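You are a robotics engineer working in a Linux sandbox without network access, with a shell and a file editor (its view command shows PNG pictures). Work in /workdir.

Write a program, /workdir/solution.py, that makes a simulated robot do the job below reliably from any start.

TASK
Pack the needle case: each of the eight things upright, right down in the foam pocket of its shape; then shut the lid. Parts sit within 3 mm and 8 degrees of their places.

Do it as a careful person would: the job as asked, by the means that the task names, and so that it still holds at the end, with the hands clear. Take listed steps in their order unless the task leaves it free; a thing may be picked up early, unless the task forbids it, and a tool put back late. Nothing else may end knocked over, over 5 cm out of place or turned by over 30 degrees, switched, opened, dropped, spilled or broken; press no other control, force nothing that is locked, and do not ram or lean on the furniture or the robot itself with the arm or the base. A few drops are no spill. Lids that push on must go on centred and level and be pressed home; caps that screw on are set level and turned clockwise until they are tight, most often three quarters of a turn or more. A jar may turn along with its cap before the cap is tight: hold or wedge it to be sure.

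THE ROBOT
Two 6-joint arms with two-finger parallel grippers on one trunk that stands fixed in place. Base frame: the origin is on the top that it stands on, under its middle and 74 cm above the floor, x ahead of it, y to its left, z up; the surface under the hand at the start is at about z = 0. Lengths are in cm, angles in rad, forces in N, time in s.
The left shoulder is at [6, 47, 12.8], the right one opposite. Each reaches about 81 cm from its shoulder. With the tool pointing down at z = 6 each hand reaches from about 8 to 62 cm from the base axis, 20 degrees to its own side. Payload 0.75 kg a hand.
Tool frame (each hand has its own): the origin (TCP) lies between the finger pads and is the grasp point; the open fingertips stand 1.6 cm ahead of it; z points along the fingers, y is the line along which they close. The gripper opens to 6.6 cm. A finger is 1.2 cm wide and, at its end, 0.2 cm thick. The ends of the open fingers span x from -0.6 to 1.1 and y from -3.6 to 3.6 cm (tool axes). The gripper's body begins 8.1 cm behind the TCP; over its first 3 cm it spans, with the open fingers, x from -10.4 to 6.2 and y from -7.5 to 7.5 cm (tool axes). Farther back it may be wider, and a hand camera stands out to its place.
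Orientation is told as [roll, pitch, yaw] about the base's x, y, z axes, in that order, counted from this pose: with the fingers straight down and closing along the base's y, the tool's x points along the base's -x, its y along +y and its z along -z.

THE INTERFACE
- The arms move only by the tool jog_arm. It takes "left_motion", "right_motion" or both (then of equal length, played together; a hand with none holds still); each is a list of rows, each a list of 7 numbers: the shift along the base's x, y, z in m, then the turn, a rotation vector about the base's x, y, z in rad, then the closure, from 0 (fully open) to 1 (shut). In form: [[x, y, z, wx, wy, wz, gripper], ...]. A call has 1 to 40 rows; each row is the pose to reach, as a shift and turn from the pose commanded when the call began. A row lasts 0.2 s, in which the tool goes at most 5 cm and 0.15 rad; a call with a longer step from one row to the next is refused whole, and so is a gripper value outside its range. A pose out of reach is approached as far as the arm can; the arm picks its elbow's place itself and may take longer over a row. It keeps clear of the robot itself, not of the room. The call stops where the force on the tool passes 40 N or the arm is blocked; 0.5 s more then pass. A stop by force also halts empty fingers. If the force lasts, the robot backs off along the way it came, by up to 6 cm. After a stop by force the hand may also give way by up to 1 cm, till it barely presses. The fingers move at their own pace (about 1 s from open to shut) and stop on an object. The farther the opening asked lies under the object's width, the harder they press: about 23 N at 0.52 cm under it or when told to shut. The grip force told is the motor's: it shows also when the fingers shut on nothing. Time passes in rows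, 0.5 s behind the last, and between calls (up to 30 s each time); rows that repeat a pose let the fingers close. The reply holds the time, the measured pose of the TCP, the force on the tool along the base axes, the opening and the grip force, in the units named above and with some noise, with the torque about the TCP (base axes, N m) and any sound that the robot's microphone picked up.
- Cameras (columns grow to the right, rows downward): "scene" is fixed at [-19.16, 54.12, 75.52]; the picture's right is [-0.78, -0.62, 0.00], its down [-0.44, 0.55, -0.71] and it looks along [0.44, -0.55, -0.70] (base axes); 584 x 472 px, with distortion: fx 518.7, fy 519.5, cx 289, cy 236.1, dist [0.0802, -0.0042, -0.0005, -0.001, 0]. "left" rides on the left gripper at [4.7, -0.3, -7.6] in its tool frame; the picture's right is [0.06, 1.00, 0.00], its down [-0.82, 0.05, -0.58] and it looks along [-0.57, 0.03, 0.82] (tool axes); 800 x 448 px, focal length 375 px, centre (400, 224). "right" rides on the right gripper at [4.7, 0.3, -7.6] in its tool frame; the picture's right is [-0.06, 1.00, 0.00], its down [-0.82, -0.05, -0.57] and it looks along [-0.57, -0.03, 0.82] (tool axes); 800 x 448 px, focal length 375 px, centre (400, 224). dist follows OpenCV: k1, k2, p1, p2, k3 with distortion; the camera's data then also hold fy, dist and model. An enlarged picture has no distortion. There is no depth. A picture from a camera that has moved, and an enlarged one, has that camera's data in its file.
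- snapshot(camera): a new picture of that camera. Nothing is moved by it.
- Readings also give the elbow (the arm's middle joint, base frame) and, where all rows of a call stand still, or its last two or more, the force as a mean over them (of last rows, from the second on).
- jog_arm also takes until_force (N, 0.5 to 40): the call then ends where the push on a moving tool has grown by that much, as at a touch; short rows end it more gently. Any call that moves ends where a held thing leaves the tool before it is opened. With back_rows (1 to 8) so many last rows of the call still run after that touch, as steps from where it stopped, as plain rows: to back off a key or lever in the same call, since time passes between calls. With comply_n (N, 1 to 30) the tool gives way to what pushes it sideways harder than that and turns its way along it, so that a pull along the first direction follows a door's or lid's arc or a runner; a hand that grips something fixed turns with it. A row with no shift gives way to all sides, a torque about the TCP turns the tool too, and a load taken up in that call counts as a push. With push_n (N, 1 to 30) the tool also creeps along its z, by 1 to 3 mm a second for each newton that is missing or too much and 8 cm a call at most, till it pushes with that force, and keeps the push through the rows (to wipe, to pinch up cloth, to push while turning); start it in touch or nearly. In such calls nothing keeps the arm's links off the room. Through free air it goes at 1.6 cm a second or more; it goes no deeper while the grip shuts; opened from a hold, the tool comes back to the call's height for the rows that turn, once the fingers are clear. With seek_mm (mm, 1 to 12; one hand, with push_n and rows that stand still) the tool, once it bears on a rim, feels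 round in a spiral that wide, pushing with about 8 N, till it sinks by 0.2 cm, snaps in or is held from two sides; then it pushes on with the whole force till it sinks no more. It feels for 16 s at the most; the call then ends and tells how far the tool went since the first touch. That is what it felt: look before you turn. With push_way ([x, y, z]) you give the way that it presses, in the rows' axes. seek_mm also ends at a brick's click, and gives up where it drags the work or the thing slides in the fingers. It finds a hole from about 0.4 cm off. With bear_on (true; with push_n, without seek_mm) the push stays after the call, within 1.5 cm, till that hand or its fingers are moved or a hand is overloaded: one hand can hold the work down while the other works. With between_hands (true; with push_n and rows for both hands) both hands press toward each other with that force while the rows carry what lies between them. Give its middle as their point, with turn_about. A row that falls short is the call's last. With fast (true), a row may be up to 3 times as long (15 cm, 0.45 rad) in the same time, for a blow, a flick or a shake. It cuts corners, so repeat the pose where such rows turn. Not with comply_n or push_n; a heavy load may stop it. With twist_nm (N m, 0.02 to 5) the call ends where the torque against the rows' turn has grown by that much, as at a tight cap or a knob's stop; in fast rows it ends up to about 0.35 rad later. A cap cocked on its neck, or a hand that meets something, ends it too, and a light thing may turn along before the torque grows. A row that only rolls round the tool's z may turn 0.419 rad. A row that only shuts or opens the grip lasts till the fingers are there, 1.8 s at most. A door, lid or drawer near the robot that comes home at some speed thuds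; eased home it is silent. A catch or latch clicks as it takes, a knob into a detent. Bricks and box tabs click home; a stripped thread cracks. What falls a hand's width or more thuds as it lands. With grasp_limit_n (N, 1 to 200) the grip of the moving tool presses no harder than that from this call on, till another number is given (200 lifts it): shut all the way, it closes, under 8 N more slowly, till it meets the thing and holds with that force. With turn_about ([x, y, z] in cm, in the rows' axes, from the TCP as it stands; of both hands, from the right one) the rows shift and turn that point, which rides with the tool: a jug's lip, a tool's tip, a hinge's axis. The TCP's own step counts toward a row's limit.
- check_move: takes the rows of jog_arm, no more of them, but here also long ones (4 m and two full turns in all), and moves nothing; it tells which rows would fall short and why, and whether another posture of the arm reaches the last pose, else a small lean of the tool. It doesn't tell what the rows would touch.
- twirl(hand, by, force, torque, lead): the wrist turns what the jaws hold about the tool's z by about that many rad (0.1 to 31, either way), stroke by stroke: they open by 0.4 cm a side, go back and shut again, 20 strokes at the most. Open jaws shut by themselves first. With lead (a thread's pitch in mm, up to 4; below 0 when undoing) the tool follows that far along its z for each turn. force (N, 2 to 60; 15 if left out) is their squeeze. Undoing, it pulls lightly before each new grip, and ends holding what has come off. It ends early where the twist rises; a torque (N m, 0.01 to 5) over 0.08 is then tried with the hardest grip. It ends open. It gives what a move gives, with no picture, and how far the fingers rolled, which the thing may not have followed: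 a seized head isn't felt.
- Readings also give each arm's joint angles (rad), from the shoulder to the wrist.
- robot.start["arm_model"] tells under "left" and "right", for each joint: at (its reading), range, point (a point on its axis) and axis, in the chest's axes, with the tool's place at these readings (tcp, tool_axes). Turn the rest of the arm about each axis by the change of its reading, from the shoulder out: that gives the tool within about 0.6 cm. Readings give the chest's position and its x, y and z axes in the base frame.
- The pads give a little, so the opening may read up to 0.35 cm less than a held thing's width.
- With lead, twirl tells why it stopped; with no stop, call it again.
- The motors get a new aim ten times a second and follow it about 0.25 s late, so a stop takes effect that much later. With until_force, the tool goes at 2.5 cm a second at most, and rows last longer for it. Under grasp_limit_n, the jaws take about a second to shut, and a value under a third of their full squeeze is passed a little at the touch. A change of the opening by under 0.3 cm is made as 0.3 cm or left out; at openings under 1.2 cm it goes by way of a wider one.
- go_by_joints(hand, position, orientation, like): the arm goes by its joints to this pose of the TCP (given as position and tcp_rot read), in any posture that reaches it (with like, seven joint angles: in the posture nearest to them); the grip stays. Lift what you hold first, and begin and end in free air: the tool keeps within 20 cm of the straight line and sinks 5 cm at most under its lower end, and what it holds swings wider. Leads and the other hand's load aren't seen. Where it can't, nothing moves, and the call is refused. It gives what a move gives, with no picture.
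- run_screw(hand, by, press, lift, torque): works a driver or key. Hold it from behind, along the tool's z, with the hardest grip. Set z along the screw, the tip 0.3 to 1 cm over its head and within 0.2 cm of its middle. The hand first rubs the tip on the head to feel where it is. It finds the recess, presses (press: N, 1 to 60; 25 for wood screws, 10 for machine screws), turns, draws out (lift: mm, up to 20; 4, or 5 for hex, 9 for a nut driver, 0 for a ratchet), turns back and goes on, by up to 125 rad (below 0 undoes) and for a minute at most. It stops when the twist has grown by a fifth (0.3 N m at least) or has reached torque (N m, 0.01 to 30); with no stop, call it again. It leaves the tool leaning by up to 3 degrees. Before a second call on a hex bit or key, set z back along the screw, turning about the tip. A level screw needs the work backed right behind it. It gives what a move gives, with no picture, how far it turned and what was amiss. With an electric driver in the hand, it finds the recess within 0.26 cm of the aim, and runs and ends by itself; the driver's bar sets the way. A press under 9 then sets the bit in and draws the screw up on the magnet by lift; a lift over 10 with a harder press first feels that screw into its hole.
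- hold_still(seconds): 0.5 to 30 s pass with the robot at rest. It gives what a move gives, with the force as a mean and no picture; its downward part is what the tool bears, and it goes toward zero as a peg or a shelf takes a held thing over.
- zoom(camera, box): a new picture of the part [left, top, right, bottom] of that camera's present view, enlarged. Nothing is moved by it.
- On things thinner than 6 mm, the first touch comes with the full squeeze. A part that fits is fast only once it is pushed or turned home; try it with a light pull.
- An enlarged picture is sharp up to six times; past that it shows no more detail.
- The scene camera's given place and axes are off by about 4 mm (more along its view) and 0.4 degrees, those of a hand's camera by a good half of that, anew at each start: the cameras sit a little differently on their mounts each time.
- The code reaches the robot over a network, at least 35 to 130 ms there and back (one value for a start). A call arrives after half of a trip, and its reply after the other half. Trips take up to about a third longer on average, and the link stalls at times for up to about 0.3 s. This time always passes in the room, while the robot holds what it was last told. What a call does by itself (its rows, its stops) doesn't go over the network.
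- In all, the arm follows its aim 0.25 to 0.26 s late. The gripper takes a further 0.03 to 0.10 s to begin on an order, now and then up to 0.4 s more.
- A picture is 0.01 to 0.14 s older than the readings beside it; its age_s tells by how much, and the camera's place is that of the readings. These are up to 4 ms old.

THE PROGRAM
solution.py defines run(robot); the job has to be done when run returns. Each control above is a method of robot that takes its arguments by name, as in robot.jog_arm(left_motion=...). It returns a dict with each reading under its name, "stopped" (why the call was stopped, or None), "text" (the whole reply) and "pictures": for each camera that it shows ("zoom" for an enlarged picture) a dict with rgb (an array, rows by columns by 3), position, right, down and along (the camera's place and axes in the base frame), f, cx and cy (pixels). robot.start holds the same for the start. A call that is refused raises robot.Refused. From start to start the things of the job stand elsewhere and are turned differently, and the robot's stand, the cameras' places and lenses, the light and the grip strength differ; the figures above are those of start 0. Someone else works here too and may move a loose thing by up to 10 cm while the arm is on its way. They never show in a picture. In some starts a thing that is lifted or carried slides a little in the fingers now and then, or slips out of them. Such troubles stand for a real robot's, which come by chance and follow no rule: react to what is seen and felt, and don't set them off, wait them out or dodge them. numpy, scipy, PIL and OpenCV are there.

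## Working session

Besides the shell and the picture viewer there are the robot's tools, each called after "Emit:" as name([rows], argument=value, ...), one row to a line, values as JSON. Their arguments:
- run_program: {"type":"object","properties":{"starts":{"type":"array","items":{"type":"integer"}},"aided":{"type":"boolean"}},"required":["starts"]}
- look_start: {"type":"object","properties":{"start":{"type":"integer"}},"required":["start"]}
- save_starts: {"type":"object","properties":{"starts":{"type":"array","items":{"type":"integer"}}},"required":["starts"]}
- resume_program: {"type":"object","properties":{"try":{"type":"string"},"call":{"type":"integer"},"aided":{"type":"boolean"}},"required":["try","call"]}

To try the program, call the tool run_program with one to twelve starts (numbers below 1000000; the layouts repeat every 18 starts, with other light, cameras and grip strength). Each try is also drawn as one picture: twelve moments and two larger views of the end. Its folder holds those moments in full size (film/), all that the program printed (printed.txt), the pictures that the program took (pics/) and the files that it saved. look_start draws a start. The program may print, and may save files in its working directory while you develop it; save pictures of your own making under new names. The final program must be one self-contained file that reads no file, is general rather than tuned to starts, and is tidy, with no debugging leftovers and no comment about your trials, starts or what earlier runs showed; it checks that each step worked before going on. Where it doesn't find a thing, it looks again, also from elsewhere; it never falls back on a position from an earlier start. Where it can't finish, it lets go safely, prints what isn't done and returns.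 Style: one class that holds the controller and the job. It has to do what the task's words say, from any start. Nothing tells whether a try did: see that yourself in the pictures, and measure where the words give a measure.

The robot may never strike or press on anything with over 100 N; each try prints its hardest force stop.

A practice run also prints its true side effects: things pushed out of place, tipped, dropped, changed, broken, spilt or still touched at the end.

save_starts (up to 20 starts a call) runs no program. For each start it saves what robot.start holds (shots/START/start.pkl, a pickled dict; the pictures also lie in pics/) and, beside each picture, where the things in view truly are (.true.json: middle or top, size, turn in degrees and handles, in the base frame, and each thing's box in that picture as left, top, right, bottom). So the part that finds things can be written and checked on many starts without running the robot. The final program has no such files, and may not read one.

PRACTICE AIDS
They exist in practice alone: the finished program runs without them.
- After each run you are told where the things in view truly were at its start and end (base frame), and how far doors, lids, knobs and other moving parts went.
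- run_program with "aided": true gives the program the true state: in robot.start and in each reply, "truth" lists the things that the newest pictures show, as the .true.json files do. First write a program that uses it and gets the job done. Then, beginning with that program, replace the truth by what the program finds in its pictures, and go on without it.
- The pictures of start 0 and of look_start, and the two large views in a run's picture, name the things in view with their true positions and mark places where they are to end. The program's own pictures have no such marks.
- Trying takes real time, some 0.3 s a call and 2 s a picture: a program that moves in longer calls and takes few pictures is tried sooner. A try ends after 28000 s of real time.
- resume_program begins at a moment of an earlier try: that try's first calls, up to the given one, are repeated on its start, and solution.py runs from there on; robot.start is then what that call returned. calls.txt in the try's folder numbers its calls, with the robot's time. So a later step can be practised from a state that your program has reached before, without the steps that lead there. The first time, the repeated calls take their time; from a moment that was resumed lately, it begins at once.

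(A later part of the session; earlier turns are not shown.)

```bash
cd /workdir && cat src/70_lid.py && cat src/90_run.py
```

```text
    # ------------------------------------------------------------------------------------------ the lid

    def swing_lid(self):
        """Pushes the lid over with shut fingers that follow its outside."""
        count, angles = 3000, np.linspace(LID_OPEN + 0.25, 0.15, 25)
        x, inset, yaw = self.random.uniform([-11, 1.0, 0], [11, 2.5, 2 * np.pi], (count, 3)).T[..., None]
        leans = self.random.normal(size=(2, count, 1, 6)) * self.random.uniform(0, 0.6, (count, 1, 1)) * [0, 0, 0, 1, 1, 0]
        share = np.linspace(0, 1, len(angles))[:, None]
        strokes = nudge(leans[0] * (1 - share) + 0.6 * leans[1] * share) @ turn(Z, yaw) @ DOWN
        strokes[..., :3, 3] = (self.lid_pose(angles) @ shift(x, inset - LID_LENGTH, LID_DEPTH + 0.2))[..., :3, 3]
        strokes = strokes @ inverse(PINCH)
        facing = -(strokes[..., :3, Z] * self.lid_pose(angles)[:, :3, Z]).sum(-1)
        basic = 4 * np.maximum(0.55 - facing.min(1), 0) + (0.15 * np.abs(x) + np.abs(inset - 2))[:, 0]
        options = []
        for arm in ARMS:
            joints = solve_joints(arm, strokes)
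            good = (reserve(joints).min(1) > 0.05) & (np.abs(np.diff(joints, axis=1)).max((1, 2)) < 0.12)
            good = np.flatnonzero(good)[:400]
            gaps, boxes = np.zeros((len(good), len(angles))), self.room_boxes() + self.case_boxes() + self.thing_boxes()
            prices = (basic[good] + self.strain(arm, strokes[good], gaps, boxes).mean(1)
                      + self.strain(arm, strokes[good, 0], gaps[:, 0], self.obstacles()))
            options += [(price, arm, index) for price, index in zip(prices, good) if np.isfinite(price)]
        if not options:
            raise self.Trouble('no hand can reach behind the lid')
        _, arm, index = min(options)
        self.set_gap(arm, 0)
        self.travel(arm, strokes[index, 0])
        self.drive(arm, solve_joints(arm, strokes[index, 1:]), free=False)
        self.lid_angle = 0.0
        self.retreat(arm, HOVER @ self.tool(arm))

    def press_lid(self):
        """Presses on the front of the lid, ever harder, until its catch takes."""
        count = 1500
        x, azimuth, lean, yaw = self.random.uniform([-5, 0, 0, 0], [5, 2 * np.pi, 0.7, 2 * np.pi], (count, 4)).T
        poses = (self.lid_pose(0.0) @ shift(x, 1.6 - LID_LENGTH, LID_DEPTH) @ turn(Z, azimuth) @ turn(Y, lean)
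                 @ turn(Z, yaw) @ DOWN @ inverse(PINCH))
        prices = {arm: self.strain(arm, shift(z=2.5) @ poses, np.zeros(count), self.obstacles()) + 8 * lean ** 2
                  + 0.3 * np.abs(x) + np.where(reserve(solve_joints(arm, shift(z=-6) @ poses)) > 0, 0, np.inf) for arm in ARMS}
        arm = min(ARMS, key=lambda arm: prices[arm].min())
        if np.isinf(prices[arm].min()):
            raise self.Trouble('no hand can reach the front of the lid')
        pose = poses[prices[arm].argmin()]
        self.set_gap(arm, 0)
        self.travel(arm, shift(z=2.5) @ pose)
        self.settle(arm, shift(z=1.5) @ pose, 0.2)
        for depth in np.arange(0.4, 6.5, 0.6):
            self.drive(arm, solve_joints(arm, shift(z=np.array([0.6, 0.3, 0]) - depth) @ pose), free=False)
            height = change(pose @ PINCH, self.tool(arm) @ PINCH)[Z]
            self.shut = 'click' in self.reading['text'] or (depth > 2.5 and abs(height) < 0.25)
            if self.shut or height < -0.6:
                break
        self.drive(arm, solve_joints(arm, shift(z=np.linspace(-depth, 2.5, 12)) @ pose), free=False)
        if height < -0.6:
            self.lid_angle = LID_OPEN
        if not self.shut:
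            raise self.Trouble('the catch of the lid does not take')

    def shut_lid(self):
        """Checks once more that every thing sits right, swings the lid down and presses it home."""
        if self.lid_angle:
            for pocket in self.pockets:
                self.check(pocket, self.look_at(self.seated(pocket)))
            self.swing_lid()
        self.press_lid()

    # ------------------------------------------------------------------------------------------ the job

    def survey(self):
        """Finds the walls, the case and the things, and calibrates both arms."""
        self.find_walls(self.view_of('scene', self.robot.start['pictures']['scene']))
        for arm in ARMS:
            self.rise(arm)
        for arm in ARMS:
            self.park(arm)
        self.locate_case(self.look('scene'), anew=True)
        for arm in ARMS:
            self.calibrate(arm, 6)
            self.park(arm)
        view = self.look('scene')
        self.locate_case(view)
        self.find_walls(view)
        self.observe(view)
        self.surveyed = True
        self.search()

    def advance(self):
        """Does the next step of the job."""
        for arm in ARMS:
            self.free_hand(arm)
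        if not self.surveyed:
            return self.survey()
        for arm in ARMS if self.case_doubted else ():
            self.calibrate(arm, 2)
        if all(pocket.filled for pocket in self.pockets):
            return self.shut_lid()
        if self.lost_near is not None or not self.loose:
            self.search(self.lost_near)
            self.lost_near = None
        doubtful = [thing for thing in self.loose if not thing.sure]
        if doubtful:
            return self.examine(doubtful[0])
        move = self.next_move()
        try:
            self.take(move.arm, move.thing, move.grip)
            self.watch_case(self.look('scene'))
            if move.direct:
                self.insert(move.arm, move.pocket)
            else:
                self.set_down(move.arm, move.goal)
        except self.Trouble:
            move.pocket.failures += 1
            self.upset.add(move.thing.kind.name)
            self.lost_near = self.tool(move.arm)[:3, 3]
            raise

    def attempt(self, step, *arguments):
        """Does a step, and counts a setback if it fails."""
        try:
            step(*arguments)
        except (self.Trouble, self.robot.Refused, ValueError, IndexError) as trouble:
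            self.setbacks += 1
            print(f'Setback: {trouble}.')

    def work(self):
        """Works until the lid is shut or there have been too many setbacks, and then clears the hands."""
        for _ in range(80):
            if self.shut or self.setbacks > 25:
                break
            self.attempt(self.advance)
        for arm in ARMS:
            self.attempt(self.free_hand, arm)
            if self.holding(arm):
                self.attempt(self.lay_down, arm)
            self.attempt(self.park, arm)
        undone = [f'the {pocket.kind.name} is not packed' for pocket in self.pockets if not pocket.filled]
        undone += [] if self.shut else ['the lid is not shut']
        print(f"Not done: {'; '.join(undone)}." if undone else 'The case is packed and shut.')


def run(robot):
    Packer(robot).work()
```

```bash
cd /workdir && cat src/20_motion.py
```

```text
class Packer:
    """The controller and the job."""

    class Trouble(Exception):
        """A step that can't be done as planned."""

    def __init__(self, robot):
        self.robot = robot
        self.reading = robot.start
        self.random = np.random.default_rng(0)
        self.bias, self.doubt = np.zeros(len(SPREAD)), np.diag(SPREAD ** 2)
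        self.case_known, self.lid_angle, self.walls = False, LID_OPEN, []
        self.pockets = [Record(kind=kind, seat=seat, filled=False, failures=0) for kind, seat in POCKETS]
        self.loose, self.upset, self.lost_near, self.setbacks = [], set(), None, 0
        self.surveyed = self.case_doubted = self.shut = False
        self.whites = {name: [self.white_of(picture['rgb'])] for name, picture in robot.start['pictures'].items()}
        self.hands = {}
        for arm in ARMS:
            self.hands[arm] = Record(
                aim=self.read_joints(arm) + SAG, sag=SAG.copy(), play=PLAY.copy(), gap=OPEN, held=None, slack=2.0,
                mount=inverse(tool_pose(arm, self.read_joints(arm))) @ self.camera_of(robot.start['pictures'][arm]))

    # ------------------------------------------------------------------------------------------ moving

    def read_joints(self, arm):
        """The joint angles as read, refined by the finer reading of the tool's position."""
        joints = np.delete(self.reading[arm + '_joint angles'], 2) * JOINT_SIGNS[arm]
        places = tool_pose(arm, joints + 1e-4 * np.eye(7, 6, -1))[:, :3, 3]
        slopes = (places[1:] - places[0]) / 1e-4
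        miss = self.reading[arm + '_position'] - places[0]
        return joints + slopes @ np.linalg.solve(slopes.T @ slopes + 400 * np.eye(3), miss)

    def joints(self, arm):
        return self.read_joints(arm) + self.bias[OFFSETS[arm]]

    def tool(self, arm):
        return tool_pose(arm, self.joints(arm))

    def command(self, arm, aims, gripping=False):
        """Sends joint aims, one to a row. Near the arm's foot they are checked first."""
        hand = self.hands[arm]
        for first in range(0, len(aims), 40):
            part = aims[first:first + 40]
            poses = tool_pose(arm, part)
            steps = change(tool_pose(arm, hand.aim), poses) * [0.01, 0.01, 0.01, 1, 1, 1]
            motion = {arm + '_motion': np.c_[steps, np.full(len(part), 1 - hand.gap / OPEN)].tolist()}
            try:
                if (not gripping and distances(poses[:, :3, 3], FEET).min() < 10
                        and "robot's body" in self.robot.check_move(**motion)['text']):
                    raise self.Trouble(f'the {arm} arm would meet its own foot')
                self.reading = self.robot.jog_arm(**motion)
            except self.robot.Refused as refusal:
                raise self.Trouble(f'a move of the {arm} arm was refused: {refusal}') from refusal
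            hand.aim, stop = part[-1], self.reading['stopped']
            if stop or 'out of reach' in self.reading['text']:
                hand.aim = self.read_joints(arm) + hand.sag
                if not stop and length(change(tool_pose(arm, hand.aim), poses[-1]) * [1, 1, 1, 12, 12, 12]) > 2.5:
                    stop = 'out of reach'
            if stop and not gripping:
                self.setbacks += 3 * ('blocked' in stop or 'force' in stop)
                raise self.Trouble(f"the {arm} arm did not finish its move ({stop.split(';')[0]})")

    def drive(self, arm, path, free=True):
        """Leads the arm along a path of true joint angles.

        The aims run ahead of the path by what gravity and friction take from each joint. Moves through
        free air teach how much that is.
        """
        hand, before = self.hands[arm], self.read_joints(arm)
        path = path - self.bias[OFFSETS[arm]]
        ways, way = [], np.zeros(6)
        for step in np.diff(np.vstack([before, path]), axis=0):
            way = np.where(np.abs(step) > 2e-4, np.sign(step), way)
            ways.append(way)
        aims = path + hand.sag + hand.play * np.array(ways)
        self.command(arm, np.vstack([aims, aims[-1]]))
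        if free:
            after = self.read_joints(arm)
            lag = hand.aim - after
            sliding = (after - before) * way > 0.0015
            hand.sag = np.where(sliding, lag - hand.play * way, np.clip(hand.sag, lag - hand.play, lag + hand.play))

    @staticmethod
    def span(arm, start, end):
        """The length of a move in joint space, with turns counted at the hand's outer parts."""
        poses = tool_pose(arm, np.linspace(start, end, 7))
        steps = change(poses[:-1], poses[1:])
        return np.maximum(length(steps[:, :3]), 22 * length(steps[:, 3:])).max() * 6

    def swing(self, arm, goal):
        """Moves straight through joint space, starting and ending gently."""
        start = self.joints(arm)
        share = np.linspace(0, 1, 3 + int(self.span(arm, start, goal) / 1.6))[1:, None]
        self.drive(arm, start + (goal - start) * share ** 2 * (3 - 2 * share))

    def glide(self, arm, pose, pace=0.7, free=True):
        """Moves the tool in a straight line, by `pace` in each row."""
        start = self.tool(arm)
        step = change(start, pose)
        count = 1 + int(max(length(step[:3]), 12 * length(step[3:])) / pace)
        path = solve_joints(arm, moved(start, np.linspace(0, 1, count + 1)[1:, None] * step))
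        if not np.abs(np.diff(np.vstack([self.joints(arm), path]), axis=0)).max() < 0.5:
            raise self.Trouble(f'the {arm} arm has no straight way to its goal')
        self.drive(arm, path, free)

    def settle(self, arm, pose, tolerance, tries=6):
        """Glides to a pose and corrects until the fingertips are there. Gives the shift that is left."""
        for _ in range(tries):
            miss = change(self.tool(arm) @ PINCH, pose @ PINCH)
            if length(miss[:3] * [1, 1, 0.5]) < tolerance and length(miss[3:]) < tolerance / 4:
                break
            self.glide(arm, pose)
        return change(self.tool(arm) @ PINCH, pose @ PINCH)[:3]

    def set_gap(self, arm, gap):
        """Opens or shuts the fingers, and gives the opening that they come to."""
        hand = self.hands[arm]
        gap = float(np.clip(gap, 0, OPEN))
        if gap != hand.gap:
            hand.gap = gap
            self.command(arm, np.tile(hand.aim, (3, 1)), gripping=True)
        return self.reading[arm + '_finger_gap']

    # ------------------------------------------------------------------------------------------ finding ways

    def case_pose(self, bias=None):
        x, y, yaw = np.moveaxis((self.bias if bias is None else bias)[..., CASE], -1, 0)
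        return shift(x, y) @ turn(Z, yaw)

    def lid_pose(self, angle):
        return self.case_pose() @ HINGE @ turn(X, -angle)

    def lid_boxes(self, angle):
        lid = self.lid_pose(angle)
        return [box(lid @ shift(0, CASE_Y - LID_LENGTH, LID_DEPTH / 2), (CASE_X, CASE_Y, LID_DEPTH / 2)),
                box(lid @ shift(0, -LID_LENGTH - 0.7, 1.5), (3.0, 0.75, 0.5))]

    def case_boxes(self):
        return [box(self.case_pose() @ shift(z=FOAM_Z / 2), (CASE_X, CASE_Y, FOAM_Z / 2)),
                box(self.case_pose() @ shift(0, -9.4, 2.3), (5.5, 1.4, 0.8))]

    def seated(self, pocket):
        """The thing that belongs in a pocket, in its place."""
        return Record(kind=pocket.kind, pose=self.case_pose() @ pocket.seat)

    def thing_boxes(self, but=None):
        things = self.loose + [self.seated(pocket) for pocket in self.pockets if pocket.filled]
        return [thing_box(thing) for thing in things if thing is not but]

    def room_boxes(self):
        """The table, the walls, the mast, and the feet of the arms."""
        return [box(shift(z=-50), (500, 500, 50))] + self.walls + MAST + FEET

    def obstacles(self, but=None):
        if not self.case_known:
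            return self.room_boxes() + [box(shift(40, 0), (45, 28, 21.5)), box(shift(), (500, 500, 7))]
        return self.room_boxes() + self.case_boxes() + self.lid_boxes(self.lid_angle) + self.thing_boxes(but)

    def clearances(self, arm, joints, gap, boxes, held=None):
        """How far each ball of the arm, and each corner of a held thing, stays from the boxes."""
        centres, radii = arm_balls(arm, joints, gap)
        clear = distances(centres, boxes) - radii - self.hands[arm].slack
        if held is None:
            return clear
        corners = grid([-1, 0, 1], [-1, 1], [0, 2]) * held.kind.half
        return np.concatenate([clear, distances(carry(tool_pose(arm, joints) @ held.pose, corners), boxes)], -1)

    def strain(self, arm, poses, gaps, boxes, leeway=0.0):
        """A price for each tool pose that grows near obstacles and joint limits, and is infinite past them."""
        joints = solve_joints(arm, poses)
        price = np.full(joints.shape[:-1], np.inf)
        good = reserve(joints) > -leeway / 5
        clear = self.clearances(arm, joints[good], gaps[good], boxes)
        tight = np.exp(-np.maximum(clear, 0) / 0.8).sum(-1) * 0.5 + 2 * np.exp(-reserve(joints[good]) / 0.1)
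        price[good] = np.where(clear.min(-1) > -leeway, tight, np.inf)
        return price

    def route(self, arm, goal):
        """Joint angles to pass through on a clear way to the goal, with a held thing low and upright."""
        held, start, boxes = self.hands[arm].held, self.joints(arm), self.obstacles()
        gap = self.reading[arm + '_finger_gap']
        least = np.minimum(1.2, self.clearances(arm, np.array([start, goal]), gap, boxes, held).min(0) - 0.25)

        def price(first, second):
            span = self.span(arm, first, second)
            joints = np.linspace(first, second, 4 + int(span / 1.2))
            clear = self.clearances(arm, joints, gap, boxes, held)
            if (clear < least).any():
                return np.inf
            extra = 6 * np.exp(-clear.min(1) / 1.2)
            if held is not None:
                extra += np.maximum((tool_pose(arm, joints) @ held.pose)[:, Z, 3] - 9, 0) / 5
            return 4 + span * (1 + extra.mean())

        for scatter in (1.0, 1.5, 2.0, 0.6) * 10:
            stops = self.scattered(arm, start, goal, scatter)
            stops = stops[self.clearances(arm, stops, gap, boxes, held).min(1) > 1.5][:int(30 + 20 * scatter)]
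            nodes = np.vstack([start, goal, stops])
            places = tool_pose(arm, nodes)[:, :3, 3]
            guesses = 4 + np.maximum(length(places[:, None] - places), 18 * np.abs(nodes[:, None] - nodes).max(-1))
            way = cheapest_way(guesses, lambda i, j: price(nodes[i], nodes[j]))
            if way:
                return nodes[way[1:]]
        raise self.Trouble(f'the {arm} arm finds no clear way')

    def scattered(self, arm, start, goal, scatter):
        """Postures at random above and around the straight way between two others."""
        count = 500
        share = np.clip(self.random.uniform(-0.4, 1.4, (count, 1)), 0, 1)
        steps = self.random.normal(size=(count, 6)) * self.random.uniform(0, scatter, (count, 1))
        steps[:, Z] = np.abs(steps[:, Z])
        poses = tool_pose(arm, start + share * (goal - start)) @ shift(z=self.random.uniform(-12, 0, count))
        joints = solve_joints(arm, moved(poses, steps * [9, 9, 9, 0.1, 0.1, 0.3]))
        return joints[reserve(joints) > 0]

    def travel(self, arm, pose):
        """Takes the tool to a pose, with the other arm out of the way."""
        self.park('left' if arm == 'right' else 'right')
        for joints in self.route(arm, solve_joints(arm, pose)):
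            self.swing(arm, joints)

    def retreat(self, arm, pose):
        """Moves the tool straight toward a pose, as far as there is room."""
        start = self.tool(arm)
        poses = moved(start, np.linspace(0, 1, 8)[:, None] * change(start, pose))
        joints = solve_joints(arm, poses)
        clear = self.clearances(arm, joints, self.reading[arm + '_finger_gap'], self.obstacles()).min(1)
        good = np.cumprod((reserve(joints) > -0.05) & (clear > min(clear[0], 0.5) - 0.3)).sum()
        if good > 1:
            self.glide(arm, poses[good - 1], 0.5)

    def park(self, arm):
        home = solve_joints(arm, shift(28, SIDE[arm] * 42, 24) @ DOWN)
        if np.abs(self.joints(arm) - home).max() > 0.15:
            for joints in self.route(arm, home):
                self.swing(arm, joints)

    def rise(self, arm):
        """Lifts the hand by the shoulder alone until it is above the open lid."""
        joints = self.joints(arm)
        while tool_pose(arm, joints)[Z, 3] < 28:
            joints = joints - [0, 0.02, 0, 0, 0, 0]
        self.swing(arm, joints)
```

```bash
cd /workdir && cat src/60_handling.py
```

```text
    # ------------------------------------------------------------------------------------------ taking and placing

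    def hold(self, arm, thing, grip, taking):
        """The tool's pose and the gap with which to take or leave a thing in this grip."""
        (price,), (pose,), (gap,) = self.holds(arm, thing, [grip], taking, thing, leeway=0.25)
        if np.isinf(price):
            raise self.Trouble(f'the {arm} hand has no room for the {thing.kind.name}')
        return pose, gap

    def is_near(self, arm, pose):
        miss = change(self.tool(arm) @ PINCH, pose @ PINCH)
        return length(miss[:3]) < 1.6 and length(miss[3:]) < 0.35

    def holding(self, arm):
        return self.hands[arm].held is not None and self.reading[arm + '_finger_gap'] > 0.8

    def take(self, arm, thing, grip):
        """Comes up to a thing, measures it afresh, grips it and lifts it."""
        pose, gap = self.hold(arm, thing, grip, True)
        for _ in range(4):
            self.set_gap(arm, gap)
            self.travel(arm, self.before(pose))
            view = self.look(arm)
            self.watch_case(view)
            same = [new for new in self.observe(view, thing) if new.kind is thing.kind
                    and length(middle(new) - middle(thing)) < 12]
            if not same:
                self.loose = [other for other in self.loose if other is not thing]
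                raise self.Trouble(f'the {thing.kind.name} is not where it was')
            thing = min(same, key=lambda new: length(middle(new) - middle(thing)))
            if not thing.sure:
                raise self.Trouble(f'the {thing.kind.name} seems to have fallen over')
            pose, gap = self.hold(arm, thing, grip, True)
            if self.is_near(arm, self.before(pose)):
                break
        else:
            raise self.Trouble(f'the {thing.kind.name} does not stay in one place')
        self.set_gap(arm, gap)
        start = self.before(pose)
        self.settle(arm, start, 0.25)
        self.settle(arm, moved(start, 0.45 * change(start, pose)), 0.2)
        thing.sure = False
        self.glide(arm, pose, 0.4, free=False)
        miss = change(self.tool(arm) @ PINCH, pose @ PINCH)[:3]
        if miss @ pose[:3, Z] > 0.7 or length(miss) > 1.2:
            raise self.Trouble(f'the fingers met something at the {thing.kind.name}')
        self.settle(arm, pose, 0.12, tries=2)
        if not -0.6 < self.set_gap(arm, 0) - grip.width < 0.4:
            raise self.Trouble(f'the fingers did not close on the {thing.kind.name}')
        held = self.hands[arm].held = Record(kind=thing.kind, grip=grip, pose=inverse(grip.pose))
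        self.loose = [other for other in self.loose if other is not thing]
        standing = pose @ held.pose
        standing[:2, 3] += change(pose @ PINCH, self.tool(arm) @ PINCH)[:2] * 0.5
        view = self.look_closer(view, Record(kind=held.kind, pose=view.pose @ inverse(view.mount) @ held.pose))
        fit = self.fit_thing([view], held.kind, [(standing, 0)], shift(*standing[:3, 3]),
                             [0.3, 0.3, 0.06, 0.008, 0.008, 0.04], 0.6)
        held.pose = held.anchor = view.mount @ inverse(view.pose) @ (fit.pose if fit.score > 0.6 else standing)
        self.retreat(arm, HOVER @ self.tool(arm))

    def measure_held(self, arm):
        """Looks how the thing lies in the fingers; it may have slid or swung. Tells whether it showed well."""
        held = self.hands[arm].held
        if not self.holding(arm):
            raise self.Trouble(f'the {held.kind.name} has left the fingers')
        view = self.look(arm)
        self.watch_case(view)
        view = self.look_closer(view, Record(kind=held.kind, pose=view.pose @ inverse(view.mount) @ held.pose))
        tool = view.pose @ inverse(view.mount)
        pinch = shift(*(tool @ PINCH)[:3, 3]) @ turn(Z, np.arctan2(-tool[X, Y], tool[Y, Y]))
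        guesses = [(pinch @ shift(z=-slide) @ turn(Y, swing) @ inverse(pinch) @ tool @ held.anchor,
                    0.05 * abs(swing) + 0.02 * abs(slide))
                   for swing, slide in grid([0, -0.2, 0.2, -0.45, 0.45, -0.8, 0.8], [0, 0.8, -1.2])]
        slid = self.fit_thing([view], held.kind, guesses[:1], pinch, [0.05, 0.04, 0.3, 0.006, 0.012, 0.006], 0)
        shifted = self.fit_thing([view], held.kind, guesses, pinch, [0.3, 0.08, 0.5, 0.02, 0.15, 0.02], 1.0,
                                 tries=3 if slid.share > 0.7 else 8, edges=0.6)
        slipped = (shifted.fitting > 1.15 * slid.fitting + 5
                   or (shifted.score > slid.score + 0.04 and shifted.fitting > slid.fitting))
        fit = shifted if slipped else slid
        if fit.score < 0.65 and (fit.fitting < 50 or fit.share < 0.7):
            return False
        held.pose = inverse(tool) @ fit.pose
        if slipped:
            held.anchor = held.pose
        return True

    def bring(self, arm, goal, exactly=True):
        """Carries the held thing to above a goal. Gives the tool's pose that will put it there."""
        held, seen = self.hands[arm].held, False
        for _ in range(5):
            pose, _ = self.hold(arm, goal, Record(pose=inverse(held.pose), width=held.grip.width, price=0), False)
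            if seen and self.is_near(arm, self.above(arm, pose)):
                return pose
            self.travel(arm, self.above(arm, pose))
            seen = self.measure_held(arm) or not exactly
        raise self.Trouble(f'the {held.kind.name} is not seen to stay still in the fingers')

    def above(self, arm, pose):
        """The pose from which the hand lowers a thing."""
        return HOVER @ pose if self.support((pose @ PINCH)[:3, 3]) else shift(z=2.0) @ pose

    def let_go(self, arm):
        """Opens the fingers a little, draws them back and opens them wide."""
        hand = self.hands[arm]
        self.set_gap(arm, max(self.reading[arm + '_finger_gap'], hand.held.grip.width) + LEAVING_ROOM)
        hand.held = None
        self.retreat(arm, self.before(self.tool(arm)))

    def set_down(self, arm, goal, sure=True):
        """Puts the held thing on the table."""
        pose = self.bring(arm, goal, exactly=False)
        self.settle(arm, shift(z=0.6) @ pose, 0.15)
        self.glide(arm, shift(z=-0.15) @ pose, 0.25, free=False)
        self.loose.append(Record(kind=goal.kind, pose=self.tool(arm) @ self.hands[arm].held.pose, seen=0, sure=sure))
        self.let_go(arm)

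    def lay_down(self, arm):
        """Lowers the held thing where it is, and lets go."""
        held = self.hands[arm].held
        corners = carry(self.tool(arm) @ held.pose, (CORNERS + [0, 0, 1]) * held.kind.half)
        self.glide(arm, shift(z=(self.support(corners) - corners[:, Z]).max()) @ self.tool(arm), 0.25, free=False)
        self.let_go(arm)

    def press(self, arm, pose, height):
        """Lowers the held thing to a height over the tool pose that seats it. If it catches, it is pressed
        lightly and rocked in small circles. Tells whether it got there."""
        self.glide(arm, shift(z=height - 0.3) @ pose, 0.25, free=False)
        for radius in (0.2, 0.35, None):
            above = change(pose @ PINCH, self.tool(arm) @ PINCH)[Z]
            if above < height + 0.25 or radius is None:
                return above < height + 0.25
            angles, swell = np.arange(1, 25) * np.pi / 4, np.sin(np.linspace(0.3, np.pi, 24)) ** 0.5
            steps = np.c_[radius * np.cos(angles), radius * np.sin(angles), np.zeros((24, 3)), 0.03 * np.sin(0.7 * angles)]
            centre = shift(z=max(height - 0.3, above - 0.7)) @ pose @ PINCH
            self.drive(arm, solve_joints(arm, moved(centre, steps * np.nan_to_num(swell)[:, None]) @ inverse(PINCH)), free=False)

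    def insert(self, arm, pocket):
        """Lowers the held thing into its pocket until it stands on the floor, and checks it there. If it
        catches, it is lifted, measured again and tried a little to the side."""
        depth, entries = FOAM_Z - pocket.seat[Z, 3], 0
        for attempt in range(8):
            aside = turn(Z, 2.4 * attempt)[:3, X] * 0.09 * np.sqrt(attempt)
            pose = shift(*aside) @ self.bring(arm, self.seated(pocket))
            self.settle(arm, shift(z=depth + 0.45) @ pose, 0.05)
            self.doubt[CASE, CASE] += np.diag([0.05, 0.05, 0.003]) ** 2
            if self.press(arm, pose, depth - 0.6):
                entries += 1
                pose[:2, 3] += change(pose @ PINCH, self.tool(arm) @ PINCH)[:2] / 2
                if self.press(arm, pose, 0) or entries == 3:
                    break
            self.glide(arm, HOVER @ pose, 0.5)
        else:
            raise self.Trouble(f'the {pocket.kind.name} does not go into its pocket')
        self.let_go(arm)
        pocket.filled = True
        view = self.look(arm)
        self.watch_case(view)
        self.check(pocket, self.look_closer(view, self.seated(pocket)))

    def sits_right(self, pocket, views):
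        """Whether views show the thing right down and upright in its pocket."""
        seat = self.seated(pocket).pose
        guesses = [(shift(z=rise) @ seat, 0.02 * rise) for rise in (0, 0.6, 1.2, 2.2)]
        fit = self.fit_thing(views, pocket.kind, guesses, seat, [0.1, 0.1, 0.5, 0.06, 0.06, 0.04], 0.4, pocket)
        miss = change(seat, fit.pose)
        return fit.score > 0.65 and length(miss[:2]) < 0.3 and -0.27 < miss[Z] < 0.22 and length(miss[3:5]) < 0.1

    def inspect(self, pocket):
        """Whether the thing sits right in two new views from different sides."""
        views = []
        for _ in range(2):
            views.append(self.look_at(self.seated(pocket), views))
        return self.sits_right(pocket, views)

    def check(self, pocket, view):
        """Checks a pocket in a view, and in doubt from two more sides. A thing that sits badly counts as loose."""
        if not self.sits_right(pocket, [view]) and not self.inspect(pocket):
            thing = self.seated(pocket)
            pocket.filled, thing.seen, thing.sure = False, 0, False
            self.upset.add(thing.kind.name)
            self.loose.append(thing)
            raise self.Trouble(f'the {pocket.kind.name} does not sit right in its pocket')

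    def free_hand(self, arm):
        """Sets down what a hand holds, and draws it back."""
        hand = self.hands[arm]
        if self.holding(arm):
            self.retreat(arm, HOVER @ self.tool(arm))
            kind, grip = hand.held.kind, Record(pose=inverse(hand.held.pose), width=hand.held.grip.width, price=0)
            goals = [Record(kind=kind, pose=place @ lying, price=5 * steps + 0.1 * length((place - self.tool(arm))[:3, 3]))
                     for place in self.free_places(hand.held, 50) for lying, steps in resting(kind)]
            self.set_down(arm, min(goals, key=lambda goal: goal.price + self.holds(arm, goal, [grip], False)[0][0]), False)
        else:
            hand.held = None
            self.set_gap(arm, max(hand.gap, self.reading[arm + '_finger_gap'] + TAKING_ROOM * (not hand.gap)))
            if self.tool(arm)[Z, 3] < 9:
                self.retreat(arm, self.before(self.tool(arm)))
```

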